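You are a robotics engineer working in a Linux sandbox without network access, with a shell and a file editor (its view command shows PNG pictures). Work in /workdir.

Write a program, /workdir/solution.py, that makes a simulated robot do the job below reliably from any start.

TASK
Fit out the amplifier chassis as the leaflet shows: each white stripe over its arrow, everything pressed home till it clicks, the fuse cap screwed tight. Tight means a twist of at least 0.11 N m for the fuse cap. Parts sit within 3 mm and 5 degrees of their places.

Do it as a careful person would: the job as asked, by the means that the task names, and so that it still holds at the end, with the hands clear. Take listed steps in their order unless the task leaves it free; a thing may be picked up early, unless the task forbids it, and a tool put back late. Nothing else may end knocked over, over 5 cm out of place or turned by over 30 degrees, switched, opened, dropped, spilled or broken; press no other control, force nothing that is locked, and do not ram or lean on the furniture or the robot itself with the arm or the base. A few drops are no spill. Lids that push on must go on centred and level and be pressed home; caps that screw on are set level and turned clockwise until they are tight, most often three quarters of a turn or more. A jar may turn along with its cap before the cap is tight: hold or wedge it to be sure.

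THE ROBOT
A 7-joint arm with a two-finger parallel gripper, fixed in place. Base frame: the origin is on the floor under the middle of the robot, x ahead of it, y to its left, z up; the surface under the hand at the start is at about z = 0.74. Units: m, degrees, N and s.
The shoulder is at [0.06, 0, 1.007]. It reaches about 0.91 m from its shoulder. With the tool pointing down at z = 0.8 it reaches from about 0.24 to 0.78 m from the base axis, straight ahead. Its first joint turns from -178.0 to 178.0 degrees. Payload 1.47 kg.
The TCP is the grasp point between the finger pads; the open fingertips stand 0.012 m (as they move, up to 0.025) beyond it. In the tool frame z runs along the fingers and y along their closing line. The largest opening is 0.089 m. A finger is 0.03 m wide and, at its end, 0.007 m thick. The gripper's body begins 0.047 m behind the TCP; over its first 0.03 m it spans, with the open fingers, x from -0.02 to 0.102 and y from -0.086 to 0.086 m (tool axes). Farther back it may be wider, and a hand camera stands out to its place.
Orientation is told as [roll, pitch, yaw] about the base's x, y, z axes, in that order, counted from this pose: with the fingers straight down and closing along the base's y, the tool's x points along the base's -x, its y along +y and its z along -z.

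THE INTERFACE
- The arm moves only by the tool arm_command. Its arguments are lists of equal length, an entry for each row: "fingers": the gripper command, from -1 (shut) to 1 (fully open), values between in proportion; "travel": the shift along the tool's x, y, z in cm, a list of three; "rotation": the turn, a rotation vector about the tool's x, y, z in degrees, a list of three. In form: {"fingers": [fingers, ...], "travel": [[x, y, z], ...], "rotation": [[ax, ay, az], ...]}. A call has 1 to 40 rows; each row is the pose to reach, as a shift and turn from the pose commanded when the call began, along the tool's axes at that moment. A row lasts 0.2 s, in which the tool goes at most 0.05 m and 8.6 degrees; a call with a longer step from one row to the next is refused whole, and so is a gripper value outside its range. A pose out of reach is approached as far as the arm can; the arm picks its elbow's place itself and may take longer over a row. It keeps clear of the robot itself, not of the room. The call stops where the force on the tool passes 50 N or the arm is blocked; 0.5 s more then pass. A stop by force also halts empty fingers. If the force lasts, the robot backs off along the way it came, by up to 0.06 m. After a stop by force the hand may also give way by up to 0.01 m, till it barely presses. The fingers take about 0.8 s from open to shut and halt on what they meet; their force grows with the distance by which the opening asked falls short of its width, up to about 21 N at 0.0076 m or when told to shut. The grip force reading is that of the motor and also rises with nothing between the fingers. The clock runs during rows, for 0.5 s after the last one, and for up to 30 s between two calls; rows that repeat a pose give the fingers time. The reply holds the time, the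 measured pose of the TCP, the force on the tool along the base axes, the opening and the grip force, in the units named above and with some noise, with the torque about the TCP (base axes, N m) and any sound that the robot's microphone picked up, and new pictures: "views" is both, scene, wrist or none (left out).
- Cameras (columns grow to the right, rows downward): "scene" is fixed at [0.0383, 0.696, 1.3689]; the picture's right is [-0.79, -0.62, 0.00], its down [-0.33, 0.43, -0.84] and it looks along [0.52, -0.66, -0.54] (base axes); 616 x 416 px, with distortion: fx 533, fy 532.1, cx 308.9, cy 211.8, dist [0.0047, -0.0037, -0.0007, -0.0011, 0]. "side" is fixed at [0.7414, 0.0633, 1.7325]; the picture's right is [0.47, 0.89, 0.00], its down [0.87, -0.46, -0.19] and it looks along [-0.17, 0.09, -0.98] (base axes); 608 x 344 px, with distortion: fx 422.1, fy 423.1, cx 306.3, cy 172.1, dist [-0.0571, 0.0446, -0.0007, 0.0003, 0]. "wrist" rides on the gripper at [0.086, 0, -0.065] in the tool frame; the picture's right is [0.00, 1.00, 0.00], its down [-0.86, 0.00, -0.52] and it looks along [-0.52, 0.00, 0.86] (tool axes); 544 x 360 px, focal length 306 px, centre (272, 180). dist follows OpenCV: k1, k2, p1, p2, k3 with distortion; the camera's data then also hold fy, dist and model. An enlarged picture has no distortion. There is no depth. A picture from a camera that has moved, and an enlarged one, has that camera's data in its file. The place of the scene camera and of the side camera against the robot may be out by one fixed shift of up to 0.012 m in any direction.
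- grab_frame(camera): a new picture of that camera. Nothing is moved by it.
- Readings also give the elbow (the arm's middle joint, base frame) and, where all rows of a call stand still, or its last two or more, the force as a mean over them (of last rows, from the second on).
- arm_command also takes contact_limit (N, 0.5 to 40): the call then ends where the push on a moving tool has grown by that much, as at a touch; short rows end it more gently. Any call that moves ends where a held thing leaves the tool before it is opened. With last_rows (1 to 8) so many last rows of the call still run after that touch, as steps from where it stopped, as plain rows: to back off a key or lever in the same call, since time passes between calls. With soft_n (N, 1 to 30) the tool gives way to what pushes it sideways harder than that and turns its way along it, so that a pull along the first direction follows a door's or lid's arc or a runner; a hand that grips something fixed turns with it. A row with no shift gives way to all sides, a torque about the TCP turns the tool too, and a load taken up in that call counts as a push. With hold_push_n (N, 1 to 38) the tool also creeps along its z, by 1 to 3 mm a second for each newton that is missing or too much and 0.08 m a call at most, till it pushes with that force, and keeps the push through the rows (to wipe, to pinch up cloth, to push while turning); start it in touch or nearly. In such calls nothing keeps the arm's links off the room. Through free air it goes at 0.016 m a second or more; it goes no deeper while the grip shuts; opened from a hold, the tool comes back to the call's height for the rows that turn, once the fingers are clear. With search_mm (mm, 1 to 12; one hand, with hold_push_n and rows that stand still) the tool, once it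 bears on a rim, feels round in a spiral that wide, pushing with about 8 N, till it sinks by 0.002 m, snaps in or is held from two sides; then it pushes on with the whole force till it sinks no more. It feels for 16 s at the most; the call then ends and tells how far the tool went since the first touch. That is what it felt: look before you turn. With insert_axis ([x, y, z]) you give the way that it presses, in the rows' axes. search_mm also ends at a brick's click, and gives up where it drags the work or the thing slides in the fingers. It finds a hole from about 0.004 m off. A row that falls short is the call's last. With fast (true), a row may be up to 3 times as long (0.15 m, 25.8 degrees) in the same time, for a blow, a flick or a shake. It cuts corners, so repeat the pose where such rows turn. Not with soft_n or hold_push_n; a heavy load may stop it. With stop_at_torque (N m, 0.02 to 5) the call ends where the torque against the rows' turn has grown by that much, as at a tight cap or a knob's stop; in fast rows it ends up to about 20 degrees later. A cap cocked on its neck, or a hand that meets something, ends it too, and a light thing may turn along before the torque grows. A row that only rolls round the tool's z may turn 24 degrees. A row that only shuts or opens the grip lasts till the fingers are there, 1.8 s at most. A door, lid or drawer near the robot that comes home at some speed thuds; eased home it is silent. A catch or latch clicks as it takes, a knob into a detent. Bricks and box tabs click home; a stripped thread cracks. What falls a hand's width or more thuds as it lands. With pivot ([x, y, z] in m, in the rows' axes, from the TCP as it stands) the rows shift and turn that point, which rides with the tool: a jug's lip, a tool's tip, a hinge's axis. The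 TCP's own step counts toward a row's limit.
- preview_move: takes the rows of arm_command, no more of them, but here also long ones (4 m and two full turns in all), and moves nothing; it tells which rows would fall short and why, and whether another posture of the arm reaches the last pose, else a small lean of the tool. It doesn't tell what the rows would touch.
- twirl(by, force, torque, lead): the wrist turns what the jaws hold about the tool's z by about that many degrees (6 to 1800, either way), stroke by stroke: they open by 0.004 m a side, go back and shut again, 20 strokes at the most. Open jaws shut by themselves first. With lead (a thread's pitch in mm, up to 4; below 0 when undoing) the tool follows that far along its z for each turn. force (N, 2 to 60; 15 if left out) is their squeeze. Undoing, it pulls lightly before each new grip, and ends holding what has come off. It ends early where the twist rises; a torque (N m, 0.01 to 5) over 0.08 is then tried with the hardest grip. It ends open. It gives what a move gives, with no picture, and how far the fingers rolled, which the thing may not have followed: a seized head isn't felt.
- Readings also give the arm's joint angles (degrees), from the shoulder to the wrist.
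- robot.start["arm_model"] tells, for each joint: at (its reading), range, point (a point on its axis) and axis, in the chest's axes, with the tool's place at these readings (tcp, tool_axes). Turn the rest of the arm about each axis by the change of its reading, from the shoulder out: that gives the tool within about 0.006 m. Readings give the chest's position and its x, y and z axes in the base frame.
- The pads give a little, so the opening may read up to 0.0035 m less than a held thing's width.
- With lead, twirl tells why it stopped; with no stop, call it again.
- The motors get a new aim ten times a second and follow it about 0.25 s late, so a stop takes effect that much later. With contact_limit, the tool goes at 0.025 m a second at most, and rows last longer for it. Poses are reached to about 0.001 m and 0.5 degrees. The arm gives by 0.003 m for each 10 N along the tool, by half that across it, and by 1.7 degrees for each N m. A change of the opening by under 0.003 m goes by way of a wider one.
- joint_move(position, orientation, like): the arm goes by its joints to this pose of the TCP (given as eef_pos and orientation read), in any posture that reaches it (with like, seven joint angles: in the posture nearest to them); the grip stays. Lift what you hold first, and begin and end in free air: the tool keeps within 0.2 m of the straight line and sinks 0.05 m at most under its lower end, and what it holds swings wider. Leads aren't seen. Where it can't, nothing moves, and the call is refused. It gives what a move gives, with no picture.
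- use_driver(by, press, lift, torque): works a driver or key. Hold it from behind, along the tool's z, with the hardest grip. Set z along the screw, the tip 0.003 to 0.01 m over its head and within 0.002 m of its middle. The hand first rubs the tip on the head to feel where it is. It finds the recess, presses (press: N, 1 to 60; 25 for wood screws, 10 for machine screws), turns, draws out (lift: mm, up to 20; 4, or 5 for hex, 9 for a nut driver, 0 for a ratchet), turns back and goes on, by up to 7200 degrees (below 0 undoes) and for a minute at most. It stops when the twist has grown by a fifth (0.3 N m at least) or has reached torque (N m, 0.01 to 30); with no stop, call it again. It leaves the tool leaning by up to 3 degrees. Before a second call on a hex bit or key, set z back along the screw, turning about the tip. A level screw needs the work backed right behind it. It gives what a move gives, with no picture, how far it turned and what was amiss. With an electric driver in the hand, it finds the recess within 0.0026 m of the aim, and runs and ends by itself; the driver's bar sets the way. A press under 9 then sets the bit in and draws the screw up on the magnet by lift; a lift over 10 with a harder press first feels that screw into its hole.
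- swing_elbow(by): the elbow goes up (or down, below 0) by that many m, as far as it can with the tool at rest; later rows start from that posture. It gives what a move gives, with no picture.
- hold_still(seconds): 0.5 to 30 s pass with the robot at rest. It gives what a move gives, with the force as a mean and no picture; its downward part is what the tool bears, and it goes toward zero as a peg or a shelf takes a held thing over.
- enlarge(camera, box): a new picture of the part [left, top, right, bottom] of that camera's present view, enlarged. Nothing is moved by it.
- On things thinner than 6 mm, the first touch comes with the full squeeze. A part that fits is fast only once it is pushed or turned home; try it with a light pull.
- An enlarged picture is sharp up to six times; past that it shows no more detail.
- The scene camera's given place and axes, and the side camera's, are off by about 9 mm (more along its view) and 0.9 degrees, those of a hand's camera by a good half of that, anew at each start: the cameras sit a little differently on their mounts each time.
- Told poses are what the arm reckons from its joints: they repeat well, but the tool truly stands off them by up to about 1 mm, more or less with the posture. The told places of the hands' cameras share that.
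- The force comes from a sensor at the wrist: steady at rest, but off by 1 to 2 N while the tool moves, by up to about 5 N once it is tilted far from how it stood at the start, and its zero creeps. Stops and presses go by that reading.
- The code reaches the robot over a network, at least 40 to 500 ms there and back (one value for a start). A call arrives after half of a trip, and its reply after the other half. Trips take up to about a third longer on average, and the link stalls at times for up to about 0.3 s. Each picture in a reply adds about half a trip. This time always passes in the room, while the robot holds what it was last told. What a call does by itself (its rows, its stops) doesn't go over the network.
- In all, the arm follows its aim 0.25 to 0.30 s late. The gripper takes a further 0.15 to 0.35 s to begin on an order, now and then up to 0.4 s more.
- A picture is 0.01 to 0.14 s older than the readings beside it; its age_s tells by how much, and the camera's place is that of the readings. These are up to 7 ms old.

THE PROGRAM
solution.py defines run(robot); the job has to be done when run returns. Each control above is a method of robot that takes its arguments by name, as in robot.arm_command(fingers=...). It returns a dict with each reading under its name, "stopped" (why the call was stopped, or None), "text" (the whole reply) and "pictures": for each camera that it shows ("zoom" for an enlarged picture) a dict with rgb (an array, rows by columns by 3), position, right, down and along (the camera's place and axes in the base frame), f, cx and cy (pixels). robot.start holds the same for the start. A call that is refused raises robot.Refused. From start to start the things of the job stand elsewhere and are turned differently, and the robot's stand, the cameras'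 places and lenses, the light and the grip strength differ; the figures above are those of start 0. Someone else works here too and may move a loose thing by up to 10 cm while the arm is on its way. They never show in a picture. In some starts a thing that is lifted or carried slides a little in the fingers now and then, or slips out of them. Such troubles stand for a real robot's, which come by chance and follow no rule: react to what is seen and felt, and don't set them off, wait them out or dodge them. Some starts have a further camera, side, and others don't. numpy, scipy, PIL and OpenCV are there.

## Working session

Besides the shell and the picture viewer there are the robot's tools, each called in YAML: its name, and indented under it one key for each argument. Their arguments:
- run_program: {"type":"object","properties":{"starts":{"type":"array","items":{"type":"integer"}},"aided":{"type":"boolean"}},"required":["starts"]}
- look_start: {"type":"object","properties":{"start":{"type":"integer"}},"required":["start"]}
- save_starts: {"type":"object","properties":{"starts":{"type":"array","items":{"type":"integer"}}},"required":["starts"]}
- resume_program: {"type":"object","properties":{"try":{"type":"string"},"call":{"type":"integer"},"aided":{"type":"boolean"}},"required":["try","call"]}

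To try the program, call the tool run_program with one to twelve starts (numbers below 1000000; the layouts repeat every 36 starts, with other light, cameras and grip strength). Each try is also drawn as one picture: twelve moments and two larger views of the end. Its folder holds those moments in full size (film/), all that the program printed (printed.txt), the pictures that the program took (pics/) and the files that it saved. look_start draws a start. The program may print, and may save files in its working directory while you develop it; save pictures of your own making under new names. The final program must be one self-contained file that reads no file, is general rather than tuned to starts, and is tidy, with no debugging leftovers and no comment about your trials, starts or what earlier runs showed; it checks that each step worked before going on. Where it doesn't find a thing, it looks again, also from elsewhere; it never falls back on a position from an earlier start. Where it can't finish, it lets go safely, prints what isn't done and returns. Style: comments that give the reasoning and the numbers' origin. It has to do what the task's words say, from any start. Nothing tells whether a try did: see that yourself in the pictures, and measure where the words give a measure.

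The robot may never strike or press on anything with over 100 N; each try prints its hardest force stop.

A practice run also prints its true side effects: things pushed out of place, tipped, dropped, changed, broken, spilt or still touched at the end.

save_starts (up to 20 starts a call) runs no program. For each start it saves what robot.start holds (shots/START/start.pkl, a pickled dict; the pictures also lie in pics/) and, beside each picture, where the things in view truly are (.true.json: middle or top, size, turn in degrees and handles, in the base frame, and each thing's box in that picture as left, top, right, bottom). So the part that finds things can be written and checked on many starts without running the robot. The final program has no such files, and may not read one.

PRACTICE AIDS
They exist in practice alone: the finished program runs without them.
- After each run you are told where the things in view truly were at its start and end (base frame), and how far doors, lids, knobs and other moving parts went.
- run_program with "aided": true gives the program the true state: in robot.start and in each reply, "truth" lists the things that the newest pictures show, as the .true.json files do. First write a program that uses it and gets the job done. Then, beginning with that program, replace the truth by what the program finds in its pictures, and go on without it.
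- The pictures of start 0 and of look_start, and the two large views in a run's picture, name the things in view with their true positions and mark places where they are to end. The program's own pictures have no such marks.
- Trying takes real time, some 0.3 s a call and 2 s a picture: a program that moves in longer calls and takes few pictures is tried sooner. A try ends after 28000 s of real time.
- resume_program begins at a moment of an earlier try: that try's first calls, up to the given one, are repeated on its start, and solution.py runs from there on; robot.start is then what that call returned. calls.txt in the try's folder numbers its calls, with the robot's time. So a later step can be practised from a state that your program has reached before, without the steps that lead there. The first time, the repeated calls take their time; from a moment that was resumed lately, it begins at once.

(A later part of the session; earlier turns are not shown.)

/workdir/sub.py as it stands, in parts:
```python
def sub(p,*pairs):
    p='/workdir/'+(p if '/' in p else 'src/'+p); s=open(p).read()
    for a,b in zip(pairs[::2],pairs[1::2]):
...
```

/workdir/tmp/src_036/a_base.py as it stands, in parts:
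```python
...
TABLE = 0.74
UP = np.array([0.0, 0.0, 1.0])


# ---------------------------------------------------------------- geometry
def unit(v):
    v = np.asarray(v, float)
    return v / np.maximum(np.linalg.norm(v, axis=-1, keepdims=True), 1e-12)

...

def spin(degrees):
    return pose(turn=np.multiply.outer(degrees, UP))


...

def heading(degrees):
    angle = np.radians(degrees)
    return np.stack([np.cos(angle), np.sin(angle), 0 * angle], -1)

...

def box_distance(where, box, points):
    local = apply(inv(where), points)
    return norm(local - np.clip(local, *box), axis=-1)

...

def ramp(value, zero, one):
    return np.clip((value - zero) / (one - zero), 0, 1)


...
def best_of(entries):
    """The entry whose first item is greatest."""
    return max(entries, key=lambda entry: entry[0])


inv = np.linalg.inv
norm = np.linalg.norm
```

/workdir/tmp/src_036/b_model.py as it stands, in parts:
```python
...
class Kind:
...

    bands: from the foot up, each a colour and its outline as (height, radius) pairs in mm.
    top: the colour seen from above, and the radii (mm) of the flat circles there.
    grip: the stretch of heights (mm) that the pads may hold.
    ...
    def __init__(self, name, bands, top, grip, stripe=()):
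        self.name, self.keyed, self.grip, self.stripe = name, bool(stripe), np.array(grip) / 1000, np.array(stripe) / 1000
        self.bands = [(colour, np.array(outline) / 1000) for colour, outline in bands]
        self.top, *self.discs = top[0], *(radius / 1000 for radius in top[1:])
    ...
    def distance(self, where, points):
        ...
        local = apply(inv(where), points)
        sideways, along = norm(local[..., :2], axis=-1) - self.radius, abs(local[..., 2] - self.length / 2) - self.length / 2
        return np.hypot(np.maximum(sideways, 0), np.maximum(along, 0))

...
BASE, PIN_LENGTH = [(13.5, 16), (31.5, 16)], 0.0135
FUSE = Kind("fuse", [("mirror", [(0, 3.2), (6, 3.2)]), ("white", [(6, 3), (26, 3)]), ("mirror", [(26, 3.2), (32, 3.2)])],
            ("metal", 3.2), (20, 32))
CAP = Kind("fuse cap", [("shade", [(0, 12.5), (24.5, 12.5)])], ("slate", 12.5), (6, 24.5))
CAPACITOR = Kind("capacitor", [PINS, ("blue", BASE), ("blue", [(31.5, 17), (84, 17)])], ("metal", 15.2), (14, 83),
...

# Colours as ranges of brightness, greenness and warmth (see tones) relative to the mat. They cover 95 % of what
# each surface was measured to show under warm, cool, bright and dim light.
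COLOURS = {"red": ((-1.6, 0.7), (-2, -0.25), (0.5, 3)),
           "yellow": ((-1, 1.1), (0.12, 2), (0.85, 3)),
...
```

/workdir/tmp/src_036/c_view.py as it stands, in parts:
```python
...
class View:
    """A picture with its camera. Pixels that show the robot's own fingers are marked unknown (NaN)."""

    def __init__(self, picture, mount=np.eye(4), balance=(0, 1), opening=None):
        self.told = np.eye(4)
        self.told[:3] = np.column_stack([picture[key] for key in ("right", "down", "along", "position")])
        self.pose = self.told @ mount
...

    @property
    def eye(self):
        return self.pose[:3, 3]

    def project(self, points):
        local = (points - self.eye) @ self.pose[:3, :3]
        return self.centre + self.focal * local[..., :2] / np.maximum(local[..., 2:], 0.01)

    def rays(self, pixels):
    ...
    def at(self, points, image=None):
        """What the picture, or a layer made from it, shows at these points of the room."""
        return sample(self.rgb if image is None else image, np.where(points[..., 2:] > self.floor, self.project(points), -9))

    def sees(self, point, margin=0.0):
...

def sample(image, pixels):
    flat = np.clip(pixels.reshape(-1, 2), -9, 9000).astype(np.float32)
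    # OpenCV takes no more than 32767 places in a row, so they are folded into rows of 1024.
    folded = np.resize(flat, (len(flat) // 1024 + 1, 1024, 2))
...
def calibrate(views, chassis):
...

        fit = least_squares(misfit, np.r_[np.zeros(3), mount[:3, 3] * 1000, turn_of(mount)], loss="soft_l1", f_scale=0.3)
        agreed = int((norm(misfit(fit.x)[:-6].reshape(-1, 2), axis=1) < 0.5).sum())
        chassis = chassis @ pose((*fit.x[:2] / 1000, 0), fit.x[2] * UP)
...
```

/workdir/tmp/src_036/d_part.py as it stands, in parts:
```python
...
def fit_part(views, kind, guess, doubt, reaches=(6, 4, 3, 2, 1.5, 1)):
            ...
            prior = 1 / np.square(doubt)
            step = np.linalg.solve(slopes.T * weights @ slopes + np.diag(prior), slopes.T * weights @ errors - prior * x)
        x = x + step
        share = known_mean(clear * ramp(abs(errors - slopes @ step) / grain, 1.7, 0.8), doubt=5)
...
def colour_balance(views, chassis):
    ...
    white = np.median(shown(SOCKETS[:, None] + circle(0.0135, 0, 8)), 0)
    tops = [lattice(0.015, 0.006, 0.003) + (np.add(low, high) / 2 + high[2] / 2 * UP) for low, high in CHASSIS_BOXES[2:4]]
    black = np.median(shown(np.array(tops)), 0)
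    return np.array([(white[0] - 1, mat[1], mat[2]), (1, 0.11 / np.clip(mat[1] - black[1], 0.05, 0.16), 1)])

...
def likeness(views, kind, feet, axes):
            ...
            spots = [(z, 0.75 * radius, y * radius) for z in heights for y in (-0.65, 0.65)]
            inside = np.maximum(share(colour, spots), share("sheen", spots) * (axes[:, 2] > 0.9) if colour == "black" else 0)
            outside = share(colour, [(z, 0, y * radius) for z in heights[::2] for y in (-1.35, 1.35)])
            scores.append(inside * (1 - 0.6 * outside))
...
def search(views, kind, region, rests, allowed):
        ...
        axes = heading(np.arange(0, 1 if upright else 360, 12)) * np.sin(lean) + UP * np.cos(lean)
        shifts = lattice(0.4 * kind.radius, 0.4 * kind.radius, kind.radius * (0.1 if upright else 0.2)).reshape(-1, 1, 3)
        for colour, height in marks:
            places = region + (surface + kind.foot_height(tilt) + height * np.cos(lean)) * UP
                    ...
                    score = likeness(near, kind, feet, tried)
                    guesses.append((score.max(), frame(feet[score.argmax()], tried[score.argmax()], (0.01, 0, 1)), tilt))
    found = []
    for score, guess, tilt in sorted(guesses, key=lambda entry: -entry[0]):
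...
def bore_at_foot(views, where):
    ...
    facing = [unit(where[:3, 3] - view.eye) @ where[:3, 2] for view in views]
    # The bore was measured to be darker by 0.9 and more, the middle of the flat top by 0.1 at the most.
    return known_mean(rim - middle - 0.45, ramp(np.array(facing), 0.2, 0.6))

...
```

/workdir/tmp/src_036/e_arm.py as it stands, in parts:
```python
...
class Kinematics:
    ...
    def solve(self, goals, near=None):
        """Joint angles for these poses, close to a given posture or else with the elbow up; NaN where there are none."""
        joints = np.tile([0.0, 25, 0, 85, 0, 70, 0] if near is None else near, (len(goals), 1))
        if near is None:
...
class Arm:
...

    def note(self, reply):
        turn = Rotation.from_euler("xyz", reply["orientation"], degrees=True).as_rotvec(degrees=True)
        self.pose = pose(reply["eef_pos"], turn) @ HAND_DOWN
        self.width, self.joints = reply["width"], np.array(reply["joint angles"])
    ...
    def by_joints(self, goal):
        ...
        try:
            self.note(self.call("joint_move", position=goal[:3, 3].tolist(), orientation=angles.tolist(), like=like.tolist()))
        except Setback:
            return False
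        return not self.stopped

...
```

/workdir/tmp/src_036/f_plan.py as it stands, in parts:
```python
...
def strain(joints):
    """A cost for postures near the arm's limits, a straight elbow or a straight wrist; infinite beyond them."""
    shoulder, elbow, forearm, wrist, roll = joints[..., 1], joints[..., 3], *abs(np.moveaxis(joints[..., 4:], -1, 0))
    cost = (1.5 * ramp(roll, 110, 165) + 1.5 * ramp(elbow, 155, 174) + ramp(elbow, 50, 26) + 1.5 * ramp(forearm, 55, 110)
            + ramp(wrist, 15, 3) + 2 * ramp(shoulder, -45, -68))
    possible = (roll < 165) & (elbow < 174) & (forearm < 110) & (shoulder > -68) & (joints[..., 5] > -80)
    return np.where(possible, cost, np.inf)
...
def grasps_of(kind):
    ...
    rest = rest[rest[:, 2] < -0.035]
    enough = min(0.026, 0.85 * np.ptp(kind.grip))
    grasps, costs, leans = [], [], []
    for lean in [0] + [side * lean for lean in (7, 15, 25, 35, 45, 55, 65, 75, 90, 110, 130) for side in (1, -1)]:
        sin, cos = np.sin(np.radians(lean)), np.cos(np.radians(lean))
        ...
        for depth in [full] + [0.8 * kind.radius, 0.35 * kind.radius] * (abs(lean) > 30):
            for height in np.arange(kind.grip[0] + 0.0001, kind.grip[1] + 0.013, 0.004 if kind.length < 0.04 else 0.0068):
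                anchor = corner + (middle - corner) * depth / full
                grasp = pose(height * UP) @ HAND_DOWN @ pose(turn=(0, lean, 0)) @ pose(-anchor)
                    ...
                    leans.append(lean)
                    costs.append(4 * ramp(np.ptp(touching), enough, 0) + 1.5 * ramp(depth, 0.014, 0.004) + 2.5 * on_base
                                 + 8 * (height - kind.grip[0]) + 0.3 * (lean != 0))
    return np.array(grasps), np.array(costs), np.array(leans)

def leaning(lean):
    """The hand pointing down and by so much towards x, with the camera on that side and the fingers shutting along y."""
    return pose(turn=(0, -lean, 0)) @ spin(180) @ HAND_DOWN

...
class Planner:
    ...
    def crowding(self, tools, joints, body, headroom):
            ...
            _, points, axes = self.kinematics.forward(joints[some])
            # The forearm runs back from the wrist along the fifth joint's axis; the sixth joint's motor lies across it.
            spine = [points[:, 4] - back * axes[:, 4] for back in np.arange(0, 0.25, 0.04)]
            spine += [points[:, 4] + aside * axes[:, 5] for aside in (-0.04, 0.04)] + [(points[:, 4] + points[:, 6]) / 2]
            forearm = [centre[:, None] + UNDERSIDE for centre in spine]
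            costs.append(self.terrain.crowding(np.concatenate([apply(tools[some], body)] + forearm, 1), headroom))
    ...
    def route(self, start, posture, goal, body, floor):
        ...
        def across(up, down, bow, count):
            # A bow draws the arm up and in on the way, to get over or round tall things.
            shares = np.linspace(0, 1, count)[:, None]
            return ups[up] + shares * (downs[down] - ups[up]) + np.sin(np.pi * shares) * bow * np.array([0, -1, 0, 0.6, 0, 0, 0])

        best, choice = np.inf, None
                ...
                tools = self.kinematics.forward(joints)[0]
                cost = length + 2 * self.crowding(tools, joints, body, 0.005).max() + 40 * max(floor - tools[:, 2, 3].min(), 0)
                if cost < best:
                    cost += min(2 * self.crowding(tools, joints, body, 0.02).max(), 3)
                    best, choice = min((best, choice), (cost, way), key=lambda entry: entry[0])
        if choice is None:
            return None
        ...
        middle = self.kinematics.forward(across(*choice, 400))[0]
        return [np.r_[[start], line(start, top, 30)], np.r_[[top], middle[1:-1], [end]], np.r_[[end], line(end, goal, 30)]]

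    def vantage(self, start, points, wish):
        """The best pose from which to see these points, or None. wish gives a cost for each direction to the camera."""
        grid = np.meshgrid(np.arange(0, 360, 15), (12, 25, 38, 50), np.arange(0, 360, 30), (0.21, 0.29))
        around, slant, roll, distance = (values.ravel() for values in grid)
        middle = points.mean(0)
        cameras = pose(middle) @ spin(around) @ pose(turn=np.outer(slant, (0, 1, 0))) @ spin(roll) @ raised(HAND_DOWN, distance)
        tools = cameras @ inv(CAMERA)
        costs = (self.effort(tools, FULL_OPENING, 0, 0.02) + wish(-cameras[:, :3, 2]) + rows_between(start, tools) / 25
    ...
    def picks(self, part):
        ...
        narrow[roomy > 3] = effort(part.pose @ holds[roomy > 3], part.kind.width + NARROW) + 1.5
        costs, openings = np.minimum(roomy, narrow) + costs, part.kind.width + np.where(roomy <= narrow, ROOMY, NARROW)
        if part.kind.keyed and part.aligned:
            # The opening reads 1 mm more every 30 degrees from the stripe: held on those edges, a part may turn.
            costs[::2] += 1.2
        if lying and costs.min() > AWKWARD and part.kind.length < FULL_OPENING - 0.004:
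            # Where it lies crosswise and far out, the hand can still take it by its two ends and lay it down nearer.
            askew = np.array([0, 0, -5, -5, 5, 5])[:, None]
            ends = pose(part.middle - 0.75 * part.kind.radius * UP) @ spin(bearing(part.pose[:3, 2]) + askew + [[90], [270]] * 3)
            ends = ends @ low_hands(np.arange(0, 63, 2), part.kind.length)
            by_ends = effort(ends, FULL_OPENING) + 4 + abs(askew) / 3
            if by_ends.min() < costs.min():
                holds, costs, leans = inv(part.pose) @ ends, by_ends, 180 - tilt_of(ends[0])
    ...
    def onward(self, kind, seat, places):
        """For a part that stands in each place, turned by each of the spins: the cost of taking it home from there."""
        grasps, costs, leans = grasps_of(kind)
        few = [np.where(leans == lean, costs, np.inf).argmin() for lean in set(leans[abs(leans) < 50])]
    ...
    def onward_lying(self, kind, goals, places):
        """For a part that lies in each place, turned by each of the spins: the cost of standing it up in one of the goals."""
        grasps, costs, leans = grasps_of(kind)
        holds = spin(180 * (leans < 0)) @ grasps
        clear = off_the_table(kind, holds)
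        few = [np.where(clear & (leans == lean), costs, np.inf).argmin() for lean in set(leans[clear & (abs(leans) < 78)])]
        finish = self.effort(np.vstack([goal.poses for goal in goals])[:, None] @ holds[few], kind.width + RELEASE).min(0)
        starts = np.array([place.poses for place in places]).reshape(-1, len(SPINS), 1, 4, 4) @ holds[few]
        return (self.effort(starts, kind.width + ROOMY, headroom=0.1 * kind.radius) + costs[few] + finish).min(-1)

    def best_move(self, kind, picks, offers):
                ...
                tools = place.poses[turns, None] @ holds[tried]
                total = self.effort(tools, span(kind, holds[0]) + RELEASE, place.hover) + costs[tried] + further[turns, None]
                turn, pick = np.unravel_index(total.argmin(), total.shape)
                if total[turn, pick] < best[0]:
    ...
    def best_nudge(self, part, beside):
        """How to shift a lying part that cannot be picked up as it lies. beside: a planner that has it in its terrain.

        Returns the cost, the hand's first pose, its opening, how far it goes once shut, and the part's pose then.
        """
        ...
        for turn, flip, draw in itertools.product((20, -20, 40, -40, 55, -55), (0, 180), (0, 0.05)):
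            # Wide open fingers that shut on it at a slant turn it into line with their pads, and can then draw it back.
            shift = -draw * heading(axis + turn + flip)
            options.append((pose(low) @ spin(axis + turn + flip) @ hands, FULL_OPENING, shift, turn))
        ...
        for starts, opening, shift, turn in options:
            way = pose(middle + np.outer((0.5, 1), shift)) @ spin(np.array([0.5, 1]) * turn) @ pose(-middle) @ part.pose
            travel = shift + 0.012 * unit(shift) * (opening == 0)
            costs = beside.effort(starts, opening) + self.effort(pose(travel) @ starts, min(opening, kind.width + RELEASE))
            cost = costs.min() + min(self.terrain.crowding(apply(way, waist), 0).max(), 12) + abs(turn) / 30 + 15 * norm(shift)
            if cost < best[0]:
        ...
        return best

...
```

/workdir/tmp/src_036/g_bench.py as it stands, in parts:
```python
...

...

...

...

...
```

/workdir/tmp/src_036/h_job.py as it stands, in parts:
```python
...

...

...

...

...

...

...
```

```bash
cd /workdir && cat > tmp/tidy1.py <<'E'
import sys; sys.path.insert(0,'/workdir')
from sub import *
s=open('/workdir/src/a_base.py').read()
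open('/workdir/src/a_base.py','w').write('''"""Fits out the amplifier chassis: fuse, fuse cap, capacitor, two short valves, shield, two tall valves, rectifier.

The hand camera does all the measuring. It sweeps the table and is calibrated on the chassis's sockets; the same
pictures give the stands, the parts, and the height of all else that the hand has to keep clear of.

Each part is then located in close-ups and moved one stage nearer home, again and again. One that lies is first stood
up in a free hole of a stand, where its stripe can be read; from there it is pressed into its socket till it clicks.
A part counts as fitted only once pictures show it seated with its stripe over the arrow. Whatever has moved or
slipped is looked for anew. Where the chassis keeps the hand from a part, it is slid aside, and back in the end.

Lengths are in metres and angles in degrees, unless said otherwise. Poses are 4 x 4 matrices in the base frame.
"""
'''+s)
sub('a_base.py','''UP = np.array([0.0, 0.0, 1.0])
''','''UP = np.array([0.0, 0.0, 1.0])
inv, norm = np.linalg.inv, np.linalg.norm
''','''    return max(entries, key=lambda entry: entry[0])


inv = np.linalg.inv
norm = np.linalg.norm
''','''    return max(entries, key=lambda entry: entry[0])


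def cheapest(*entries):
    """The entry whose first item is least."""
    return min(entries, key=lambda entry: entry[0])
''','np.maximum(np.linalg.norm(v, axis=-1, keepdims=True), 1e-12)','np.maximum(norm(v, axis=-1, keepdims=True), 1e-12)',
'''def spin(degrees):
''','''def spin(degrees):
    """A turn about the z axis, or a stack of them."""
''','''def heading(degrees):
''','''def heading(degrees):
    """The level unit vector with this bearing."""
''','''def box_distance(where, box, points):
''','''def box_distance(where, box, points):
    """How far points are outside a box that is given in the frame of a pose."""
''','''def ramp(value, zero, one):
''','''def ramp(value, zero, one):
    """Goes evenly from 0 to 1 between two values, and stays there beyond them."""
''')
sub('b_model.py',
'''        self.name, self.keyed, self.grip, self.stripe = name, bool(stripe), np.array(grip) / 1000, np.array(stripe) / 1000
''','''        self.name, self.keyed = name, bool(stripe)
        self.grip, self.stripe = np.array(grip) / 1000, np.array(stripe) / 1000
''',
'''        sideways, along = norm(local[..., :2], axis=-1) - self.radius, abs(local[..., 2] - self.length / 2) - self.length / 2
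''','''        sideways = norm(local[..., :2], axis=-1) - self.radius
        along = abs(local[..., 2] - self.length / 2) - self.length / 2
''',
'''FUSE = Kind("fuse", [("mirror", [(0, 3.2), (6, 3.2)]), ("white", [(6, 3), (26, 3)]), ("mirror", [(26, 3.2), (32, 3.2)])],
            ("metal", 3.2), (20, 32))
''','''FUSE = Kind("fuse", [("mirror", [(0, 3.2), (6, 3.2)]), ("white", [(6, 3), (26, 3)]),
                     ("mirror", [(26, 3.2), (32, 3.2)])], ("metal", 3.2), (20, 32))
''',
'''    bands: from the foot up, each a colour and its outline as (height, radius) pairs in mm.
''','''    bands: from the foot up, each a colour (if it is none of COLOURS, only the band's edges count) and its outline
        as (height, radius) pairs in mm.
''',
'''# Colours as ranges of brightness, greenness and warmth (see tones) relative to the mat. They cover 95 % of what
# each surface was measured to show under warm, cool, bright and dim light.
''','''# Colours as ranges of brightness, greenness and warmth (see tones and colour_balance). Each range covers 95 % of
# that surface's pixels under warm, cool, bright and dim light.
''')
sub('c_view.py',
'''        return sample(self.rgb if image is None else image, np.where(points[..., 2:] > self.floor, self.project(points), -9))
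''','''        pixels = np.where(points[..., 2:] > self.floor, self.project(points), -9)
        return sample(self.rgb if image is None else image, pixels)
''',
'''        fit = least_squares(misfit, np.r_[np.zeros(3), mount[:3, 3] * 1000, turn_of(mount)], loss="soft_l1", f_scale=0.3)
''','''        start = np.r_[np.zeros(3), mount[:3, 3] * 1000, turn_of(mount)]
        fit = least_squares(misfit, start, loss="soft_l1", f_scale=0.3)
''',
'''    """A picture with its camera. Pixels that show the robot's own fingers are marked unknown (NaN)."""
''','''    """A picture with its camera. Pixels that show the robot's own fingers are marked unknown (NaN).

    mount: the camera's true pose in the frame of its told one. balance: see colour_balance.
    """
''',
'''def sample(image, pixels):
''','''def sample(image, pixels):
    """The image's values at these places; NaN outside it."""
''')
sub('d_part.py',
'''            step = np.linalg.solve(slopes.T * weights @ slopes + np.diag(prior), slopes.T * weights @ errors - prior * x)
''','''            weighted = slopes.T * weights
            step = np.linalg.solve(weighted @ slopes + np.diag(prior), weighted @ errors - prior * x)
''',
'''    tops = [lattice(0.015, 0.006, 0.003) + (np.add(low, high) / 2 + high[2] / 2 * UP) for low, high in CHASSIS_BOXES[2:4]]
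''','''    tops = [lattice(0.015, 0.006, 0.003) + (np.add(low, high) / 2 + high[2] / 2 * UP)
            for low, high in CHASSIS_BOXES[2:4]]
''',
'''            inside = np.maximum(share(colour, spots), share("sheen", spots) * (axes[:, 2] > 0.9) if colour == "black" else 0)
''','''            inside = share(colour, spots)
            if colour == "black":
                inside = np.maximum(inside, share("sheen", spots) * (axes[:, 2] > 0.9))
''',
'''        shifts = lattice(0.4 * kind.radius, 0.4 * kind.radius, kind.radius * (0.1 if upright else 0.2)).reshape(-1, 1, 3)
''','''        shifts = kind.radius * lattice(0.4, 0.4, 0.1 if upright else 0.2).reshape(-1, 1, 3)
''',
'''                    guesses.append((score.max(), frame(feet[score.argmax()], tried[score.argmax()], (0.01, 0, 1)), tilt))
''','''                    best = score.argmax()
                    guesses.append((score[best], frame(feet[best], tried[best], (0.01, 0, 1)), tilt))
''',
'''    # The bore was measured to be darker by 0.9 and more, the middle of the flat top by 0.1 at the most.
''','''    # The bore is darker than the rim by 0.9 and more, the middle of the flat top by 0.1 at the most.
''')
sub('e_arm.py',
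'''        """Joint angles for these poses, close to a given posture or else with the elbow up; NaN where there are none."""
''','''        """Joint angles for these poses, near a given posture or else with the elbow up; NaN where there are none."""
''',
'''        try:
            self.note(self.call("joint_move", position=goal[:3, 3].tolist(), orientation=angles.tolist(), like=like.tolist()))
''','''        try:
            self.note(self.call("joint_move", position=goal[:3, 3].tolist(), orientation=angles.tolist(),
                                like=like.tolist()))
''',
'''    def note(self, reply):
''','''    def note(self, reply):
        """Takes over the readings of a reply."""
''')
sub('f_plan.py',
'''    shoulder, elbow, forearm, wrist, roll = joints[..., 1], joints[..., 3], *abs(np.moveaxis(joints[..., 4:], -1, 0))
    cost = (1.5 * ramp(roll, 110, 165) + 1.5 * ramp(elbow, 155, 174) + ramp(elbow, 50, 26) + 1.5 * ramp(forearm, 55, 110)
            + ramp(wrist, 15, 3) + 2 * ramp(shoulder, -45, -68))
''','''    shoulder, elbow, forearm, wrist, roll = joints[..., 1], joints[..., 3], *abs(np.moveaxis(joints[..., 4:], -1, 0))
    cost = (1.5 * ramp(roll, 110, 165) + 1.5 * ramp(elbow, 155, 174) + ramp(elbow, 50, 26)
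            + 1.5 * ramp(forearm, 55, 110) + ramp(wrist, 15, 3) + 2 * ramp(shoulder, -45, -68))
''',
'''    enough = min(0.026, 0.85 * np.ptp(kind.grip))
''','''    enough = min(0.026, 0.85 * np.ptp(kind.grip))
    heights = np.arange(kind.grip[0] + 0.0001, kind.grip[1] + 0.013, 0.004 if kind.length < 0.04 else 0.0068)
''',
'''            for height in np.arange(kind.grip[0] + 0.0001, kind.grip[1] + 0.013, 0.004 if kind.length < 0.04 else 0.0068):
''','''            for height in heights:
''',
'''                    costs.append(4 * ramp(np.ptp(touching), enough, 0) + 1.5 * ramp(depth, 0.014, 0.004) + 2.5 * on_base
                                 + 8 * (height - kind.grip[0]) + 0.3 * (lean != 0))
''','''                    costs.append(4 * ramp(np.ptp(touching), enough, 0) + 1.5 * ramp(depth, 0.014, 0.004)
                                 + 2.5 * on_base + 8 * (height - kind.grip[0]) + 0.3 * (lean != 0))
''',
'''    """The hand pointing down and by so much towards x, with the camera on that side and the fingers shutting along y."""
''','''    """The hand pointing down and by so much towards x, with the camera on that side; the fingers shut along y."""
''',
'''            # The forearm runs back from the wrist along the fifth joint's axis; the sixth joint's motor lies across it.
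            spine = [points[:, 4] - back * axes[:, 4] for back in np.arange(0, 0.25, 0.04)]
            spine += [points[:, 4] + aside * axes[:, 5] for aside in (-0.04, 0.04)] + [(points[:, 4] + points[:, 6]) / 2]
''','''            # The forearm runs back from the wrist along the fifth joint's axis; the sixth joint's motor lies across.
            wrist = points[:, 4]
            spine = [wrist - back * axes[:, 4] for back in np.arange(0, 0.25, 0.04)]
            spine += [wrist + aside * axes[:, 5] for aside in (-0.04, 0.04)] + [(wrist + points[:, 6]) / 2]
''',
'''            shares = np.linspace(0, 1, count)[:, None]
            return ups[up] + shares * (downs[down] - ups[up]) + np.sin(np.pi * shares) * bow * np.array([0, -1, 0, 0.6, 0, 0, 0])
''','''            shares, inwards = np.linspace(0, 1, count)[:, None], np.array([0, -1, 0, 0.6, 0, 0, 0])
            return ups[up] + shares * (downs[down] - ups[up]) + np.sin(np.pi * shares) * bow * inwards
''',
'''                cost = length + 2 * self.crowding(tools, joints, body, 0.005).max() + 40 * max(floor - tools[:, 2, 3].min(), 0)
''','''                too_low = max(floor - tools[:, 2, 3].min(), 0)
                cost = length + 2 * self.crowding(tools, joints, body, 0.005).max() + 40 * too_low
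''',
'''                    best, choice = min((best, choice), (cost, way), key=lambda entry: entry[0])
''','''                    best, choice = cheapest((best, choice), (cost, way))
''',
'''        return [np.r_[[start], line(start, top, 30)], np.r_[[top], middle[1:-1], [end]], np.r_[[end], line(end, goal, 30)]]
''','''        rise, descent = np.r_[[start], line(start, top, 30)], np.r_[[end], line(end, goal, 30)]
        return [rise, np.r_[[top], middle[1:-1], [end]], descent]
''',
'''        """The best pose from which to see these points, or None. wish gives a cost for each direction to the camera."""
''','''        """The best pose from which to see these points, or None. wish: a cost for each direction to the camera."""
''',
'''        middle = points.mean(0)
        cameras = pose(middle) @ spin(around) @ pose(turn=np.outer(slant, (0, 1, 0))) @ spin(roll) @ raised(HAND_DOWN, distance)
''','''        sights = pose(points.mean(0)) @ spin(around) @ pose(turn=np.outer(slant, (0, 1, 0)))
        cameras = sights @ spin(roll) @ raised(HAND_DOWN, distance)
''',
'''        costs, openings = np.minimum(roomy, narrow) + costs, part.kind.width + np.where(roomy <= narrow, ROOMY, NARROW)
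''','''        costs = np.minimum(roomy, narrow) + costs
        openings = part.kind.width + np.where(roomy <= narrow, ROOMY, NARROW)
''',
'''            # The opening reads 1 mm more every 30 degrees from the stripe: held on those edges, a part may turn.
''','''            # These parts have a slight edge every 30 degrees from the stripe; held on two of those, they may turn.
''',
'''            # Where it lies crosswise and far out, the hand can still take it by its two ends and lay it down nearer.
            askew = np.array([0, 0, -5, -5, 5, 5])[:, None]
            ends = pose(part.middle - 0.75 * part.kind.radius * UP) @ spin(bearing(part.pose[:3, 2]) + askew + [[90], [270]] * 3)
            ends = ends @ low_hands(np.arange(0, 63, 2), part.kind.length)
''','''            # Where it lies crosswise and far out, the hand can still take it by its two ends and lay it down nearer.
            askew = np.array([0, 0, -5, -5, 5, 5])[:, None]
            turns = spin(bearing(part.pose[:3, 2]) + askew + [[90], [270]] * 3)
            hands = low_hands(np.arange(0, 63, 2), part.kind.length)
            ends = pose(part.middle - 0.75 * part.kind.radius * UP) @ turns @ hands
''',
'''        """For a part that stands in each place, turned by each of the spins: the cost of taking it home from there."""
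''','''        """For a part that stands in each place, turned by each of the spins: the cost of taking it home."""
''',
'''        """For a part that lies in each place, turned by each of the spins: the cost of standing it up in one of the goals."""
''','''        """For a part that lies in each place, turned by each of the spins: the cost of standing it up in a goal."""
''',
'''        few = [np.where(clear & (leans == lean), costs, np.inf).argmin() for lean in set(leans[clear & (abs(leans) < 78)])]
        finish = self.effort(np.vstack([goal.poses for goal in goals])[:, None] @ holds[few], kind.width + RELEASE).min(0)
''','''        few = [np.where(clear & (leans == lean), costs, np.inf).argmin()
               for lean in set(leans[clear & (abs(leans) < 78)])]
        ends = np.vstack([goal.poses for goal in goals])[:, None] @ holds[few]
        finish = self.effort(ends, kind.width + RELEASE).min(0)
''',
'''                total = self.effort(tools, span(kind, holds[0]) + RELEASE, place.hover) + costs[tried] + further[turns, None]
''','''                effort = self.effort(tools, span(kind, holds[0]) + RELEASE, place.hover)
                total = effort + costs[tried] + further[turns, None]
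''',
'''        """How to shift a lying part that cannot be picked up as it lies. beside: a planner that has it in its terrain.

''','''        """How to shift a lying part that cannot be picked up as it lies. beside: a planner with it in its terrain.

''',
'''            # Wide open fingers that shut on it at a slant turn it into line with their pads, and can then draw it back.
''','''            # Wide open fingers that shut on it at a slant turn it into line with their pads, and can draw it back.
''',
'''            way = pose(middle + np.outer((0.5, 1), shift)) @ spin(np.array([0.5, 1]) * turn) @ pose(-middle) @ part.pose
            travel = shift + 0.012 * unit(shift) * (opening == 0)
            costs = beside.effort(starts, opening) + self.effort(pose(travel) @ starts, min(opening, kind.width + RELEASE))
            cost = costs.min() + min(self.terrain.crowding(apply(way, waist), 0).max(), 12) + abs(turn) / 30 + 15 * norm(shift)
''','''            shares = np.array([0.5, 1])
            way = pose(middle + np.outer(shares, shift)) @ spin(shares * turn) @ pose(-middle) @ part.pose
            travel = shift + 0.012 * unit(shift) * (opening == 0)
            costs = beside.effort(starts, opening)
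            costs += self.effort(pose(travel) @ starts, min(opening, kind.width + RELEASE))
            crowding = min(self.terrain.crowding(apply(way, waist), 0).max(), 12)
            cost = costs.min() + crowding + abs(turn) / 30 + 15 * norm(shift)
''',
'''                best = min(best, (cost, starts[costs.argmin()], opening, travel, way[1]), key=lambda entry: entry[0])
''','''                best = cheapest(best, (cost, starts[costs.argmin()], opening, travel, way[1]))
''',
'''        """Ways to take the chassis by its handle, with the fingers shutting along a shift: tool poses in its frame, and costs."""
''','''        """Ways to take the chassis by its handle, shutting along a shift: tool poses in its frame, and costs."""
''',
'''        tips = pose(HANDLE, 90 * UP * bool(shift[0])) @ pose(np.c_[aside, 0 * aside, higher], np.c_[roll, lean, 0 * lean])
        holds = tips @ spin(turn) @ HAND_DOWN @ pose(-fingertip(HANDLE_WIDTH) * UP)
        return holds, self.effort(chassis @ holds, handle_opening(shift)) + 60 * (aside + higher) + abs(roll) / 4 + abs(lean) / 20
''','''        handle = pose(HANDLE, 90 * UP * bool(shift[0]))
        tips = handle @ pose(np.c_[aside, 0 * aside, higher], np.c_[roll, lean, 0 * lean])
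        holds = tips @ spin(turn) @ HAND_DOWN @ pose(-fingertip(HANDLE_WIDTH) * UP)
        poorness = 60 * (aside + higher) + abs(roll) / 4 + abs(lean) / 20
        return holds, self.effort(chassis @ holds, handle_opening(shift)) + poorness
''')
sub('g_bench.py',
'''# How a part may have come to rest, as tilt and height: on the table in any way, or on a stand, the chassis or its sockets.
''','''# How a part may have come to rest, as tilt and height: on the table in any way, or on a stand, the chassis or a socket.
''',
'''        return max([where[2, 3] + box[1][2] for where, box in self.boxes() if box_distance(where, box, part.pose[:3, 3]) == 0
                    and part.upright], default=0.0)
''','''        return max([where[2, 3] + box[1][2] for where, box in self.boxes()
                    if part.upright and box_distance(where, box, part.pose[:3, 3]) == 0], default=0.0)
''',
'''        """Pictures tell heights to 2 mm only, so a part that seems to rest on the table or in a stand is put just there."""
''','''        """Pictures tell heights to 2 mm only, so a part that seems to rest on the table or in a stand is put there."""
''',
'''            part.pose, tilt = pose(part.middle) @ spin(bearing(part.pose[:3, 0])) @ pose(-kind.length / 2 * UP), 0
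''','''            part.pose, tilt = part.plumb, 0
''',
'''    @property
    def upright(self):
''','''    @property
    def plumb(self):
        """Its pose if it stood quite straight."""
        return pose(self.middle) @ spin(bearing(self.pose[:3, 0])) @ pose(-self.kind.length / 2 * UP)

    @property
    def upright(self):
''',
'''        # What is still missing rests in an odd way, or is too low to show in the relief; most likely near where it fell.
''','''        # What is still missing rests in an odd way or is too low to show in the relief, most likely near where it fell.
''',
'''        return [kind for kind in dict.fromkeys(kinds) if sum(part.kind is kind for part in self.parts) < kinds.count(kind)]
''','''        known = [part.kind for part in self.parts]
        return [kind for kind in dict.fromkeys(kinds) if known.count(kind) < kinds.count(kind)]
''',
'''            return score * 0.7**sum(other is kind and norm(spot - kind.middle(where)) < 0.02 for other, spot in self.letdowns)
''','''            letdowns = sum(other is kind and norm(spot - kind.middle(where)) < 0.02 for other, spot in self.letdowns)
            return score * 0.7**letdowns
''',
'''            if kind in self.missing() and all(part.kind.distance(part.pose, core).min() > 0.5 * kind.radius for part in self.parts):
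''','''            alone = all(part.kind.distance(part.pose, core).min() > 0.5 * kind.radius for part in self.parts)
            if alone and kind in self.missing():
''')
sub('h_job.py',
'''# Where to try for a hole, the likeliest first: a honeycomb. The pads centre a part along y, so it spreads farther along x.
''','''# Where to try for a hole, the likeliest first: a honeycomb. The pads centre a part along y, so it is longer along x.
''',
'''    """The score and pose that best fit close-ups of a part. It may sit askew, lie the other way round, or lie nearby."""
''','''    """The score and pose that best fit close-ups of a part. It may sit askew, or lie end for end, or lie nearby."""
''',
'''        guess = pose(part.middle) @ spin(bearing(part.pose[:3, 0])) @ pose(-kind.length / 2 * UP)
        askew = examine(views, kind, part.pose, pose_doubt(30))
        fits = [examine(views, kind, guess, pose_doubt(0)), (0.85 * askew[0], askew[1])]
''','''        askew = examine(views, kind, part.pose, pose_doubt(30))
        fits = [examine(views, kind, part.plumb, pose_doubt(0)), (0.85 * askew[0], askew[1])]
''',
'''        """Makes a part's pose exact from two close-ups, or three if in doubt, and finds the stripe of one that stands."""
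''','''        """Makes a part's pose exact from two close-ups, or three if in doubt; if it stands, its stripe is found too."""
''',
'''            # True stripes were measured at a contrast of 0.7 and more, highlights at up to 0.33.
''','''            # A stripe has a contrast of 0.7 and more, a highlight one of 0.33 at the most.
''',
'''            views.append(self.close_up(part, views, bearing(part.pose[:3, 0]) + (angle if weights.max() > 0 else unseen)))
''','''            side = bearing(part.pose[:3, 0]) + (angle if weights.max() > 0 else unseen)
            views.append(self.close_up(part, views, side))
''',
'''        """How far a place is from where it was thought to be, as seen from here. The arm's own errors cancel in this."""
''','''        """How far a place is from where it was thought to be, as seen from here, so that the arm's errors cancel."""
''',
'''        """Of the unfitted parts of this kind, the easiest to pick up; but one that needs room only gets harder, so it goes first."""
''','''        """Of the unfitted parts of this kind, the easiest to pick up.

        One that cannot be picked up as it lies goes first, though: making room for it only gets harder.
        """
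''',
'''            if cost > best[0] or bench.in_lane(shift, fixed).sum() > 20 or np.isinf(self.planner().grips(here, shift)[1].min()):
''','''            blocked = bench.in_lane(shift, fixed).sum() > 20
            if cost > best[0] or blocked or np.isinf(self.planner().grips(here, shift)[1].min()):
''',
'''            best = min(best, (cost + after, shift, others), key=lambda entry: entry[0])
''','''            best = cheapest(best, (cost + after, shift, others))
''',
'''        fits = [fit_part(views, CHASSIS, guess, (5, 5, 0.1, 0.01, 0.01, 3), (10, 8, 6, 4, 3, 2, 1.5, 1)) for guess in guesses]
''','''        doubt, reaches = (5, 5, 0.1, 0.01, 0.01, 3), (10, 8, 6, 4, 3, 2, 1.5, 1)
        fits = [fit_part(views, CHASSIS, guess, doubt, reaches) for guess in guesses]
''',
'''        """Takes a step towards getting at a part, if there is a way that is cheaper than this. Tells whether it did."""
''','''        """Takes a step towards getting at a part, if there is a way that costs less than this. Tells whether it did."""
''',
'''            self.locate(others[0])
            self.carry(others[0], self.bench.seat(next(step for step in STEPS if step[0] is others[0].kind)), due=False)
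''','''            self.locate(others[0])
            step = next(step for step in STEPS if step[0] is others[0].kind)
            self.carry(others[0], self.bench.seat(step), due=False)
''',
'''        grip = frame(middle * (1, 0, 1), axis * (1, span(kind, hold) != kind.width, 1), along_x) @ pose(-kind.length / 2 * UP)
''','''        by_ends = span(kind, hold) != kind.width
        grip = frame(middle * (1, 0, 1), axis * (1, by_ends, 1), along_x) @ pose(-kind.length / 2 * UP)
''',
'''        """Moves a part one stage nearer home, or just aside if it is not due. If a place will not take it, another has to."""
''','''        """Moves a part one stage nearer home, or just aside if it is not due."""
''',
'''        offers.append((Place("mat", part.pose, 0.004), 20 + ONE_SPIN))
''','''        # If a place will not take it, another has to; the last resort is where it came from.
        offers.append((Place("mat", part.pose, 0.004), 20 + ONE_SPIN))
''',
'''        # Nothing else is left but to lower it till it rests on something, so that it does not fall.
        self.arm.move(raised(self.arm.pose, TABLE - self.arm.pose[2, 3]), 0.05, contact_limit=4)
        self.withdraw(span(part.kind, inv(self.grip)) + RELEASE)
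        raise Lost(f"there was no place for the {part.kind.name}")
''','''        raise Lost(f"there was no place for the {part.kind.name}")

    def let_go(self):
        """Lowers whatever the hand still holds till it rests on something, so that it does not fall, and opens."""
        if self.held:
            self.arm.move(raised(self.arm.pose, TABLE - self.arm.pose[2, 3]), 0.05, contact_limit=4)
            self.withdraw(span(self.held.kind, inv(self.grip)) + RELEASE)
''',
'''    def do(self, step):
        kind, part, lost, self.duds = step[0], None, False, []
        for _ in range(20):
            try:
                if lost:
                    self.survey()
''','''    def do(self, step):
        """Works on one step of the leaflet till pictures show that it is done."""
        kind, part, lost, self.duds = step[0], None, False, []
        # Each new look for a part is taken from a little to the side of the one before.
        asides = itertools.cycle((0, 5, -5, 10, -10))
        for _ in range(20):
            try:
                if lost:
                    self.survey(next(asides))
''',
'''                print(setback)
                lost |= isinstance(setback, Lost)
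''','''                print(setback)
                lost |= isinstance(setback, Lost) or bool(self.held)
                self.let_go()
''',
'''    def survey(self):
        pictures = self.sweep(bearing(self.bench.chassis[:3, 3] - SHOULDER))
''','''    def survey(self, aside):
        pictures = self.sweep(bearing(self.bench.chassis[:3, 3] - SHOULDER) + aside)
''',
'''    def circle_chassis(self, half):
''','''    def circle_chassis(self, half, distance=0.36):
''','''aimed(middle, 0.36, lean, roll)''','''aimed(middle, distance, lean, roll)''',
'''        rolled = self.circle_chassis(0.13)
        bench.chassis, self.mount, agreed = calibrate(views + rolled, bench.chassis)
        if agreed < 12:
            raise Setback("the sockets were not seen clearly")
        self.balance, self.origin = colour_balance(views + rolled, bench.chassis), bench.chassis
''','''        rolled = []
        for distance in (0.36, 0.31, 0.41):
            rolled += self.circle_chassis(0.13, distance)
            bench.chassis, mount, agreed = calibrate(views + rolled, bench.chassis)
            if agreed >= 12:
                break
        else:
            raise Setback("the sockets were not seen clearly")
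        self.mount, self.balance, self.origin = mount, colour_balance(views + rolled, bench.chassis), bench.chassis
''',
'''    def go(self, goal):
''','''    def go(self, goal):
        """Travels to a pose, from a sound posture; it is a setback if it does not arrive."""
''',
'''    def is_home(self, part, seat):
''','''    def is_home(self, part, seat):
        """Whether a located part sits in its seat; 3.5 degrees leave room for reading errors within the 5 allowed."""
''',
'''    def pick(self, part, hold, opening):
''','''    def pick(self, part, hold, opening):
        """Grasps a part and lifts it."""
''',
'''    def withdraw(self, opening):
''','''    def withdraw(self, opening):
        """Opens the fingers and rises clear."""
''')
E
python tmp/tidy1.py && awk 'length>120{print FILENAME":"FNR":"length}' src/*.py; ./mk.sh && python -c "import solution" && cat t_surv.py | head -30
```

```text
from dev import *
def one(run):
    s=int(run.split('start')[1]); V,st=survey_views(s,run=run); t0=time.time()
    f='tmp/rel_%s.pkl'%run
    if not os.path.exists(f): pickle.dump(relief(V),open(f,'wb'))
    P=pickle.load(open(f,'rb')); sol.relief=lambda v:P
    T=truth.things(s%36); sc={}
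    ad=Bench.adopt
    def adopt(b,found,least):
        ad(b,found,least); sc.setdefault('f',list(found)); sc['n']=sc.get('n',0)+1
    b=Bench(); b.adopt=lambda *a:adopt(b,*a); b.chassis=st['chassis']; b.take_stock(V); out='%d'%s
    name={v:k for k,v in KINDS.items()}; low=1; ph=0
    for p in b.parts:
        G=[t for t in T if t['name']==name[p.kind] and 'centre' in t]
        if not G: continue
        g=min(G,key=lambda g:norm(p.middle-g['centre'])); e=norm(p.middle-g['centre'])*1e3
        if e>8: out+=' BAD %s %.0f'%(p.kind.name,e)
    for k in KINDS.values():
        if k is FUSE: continue
        G=[np.array(t['centre']) for t in T if t['name']==name[k] and 'centre' in t]
        for g in G:
            v=max([x for x,kk,w in sc['f'] if kk is k and norm(k.middle(w)-g)<.008],default=0)
            if v<low: low,lk=v,k.name
        A=[np.array(t['centre']) for t in T if 'centre' in t]
        v=max([x for x,kk,w in sc['f'] if kk is k and all(norm(k.middle(w)-g)>.035 for g in A)],default=0)
        if v>ph: ph,pk=v,k.name
    return out+' low %.2f %s ph %.2f %s'%(low,lk,ph,pk if ph else '')+(' MISS %s'%[k.name for k in b.missing()] if b.missing() else '')
if __name__=='__main__':
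    cv2.setNumThreads(1)
    from multiprocessing import Pool
```

```bash
cd /workdir && ./mk.sh && grep -c "" solution.py && grep -nE "open\(|pickle|truth|aided" solution.py
```

```text
2066
```

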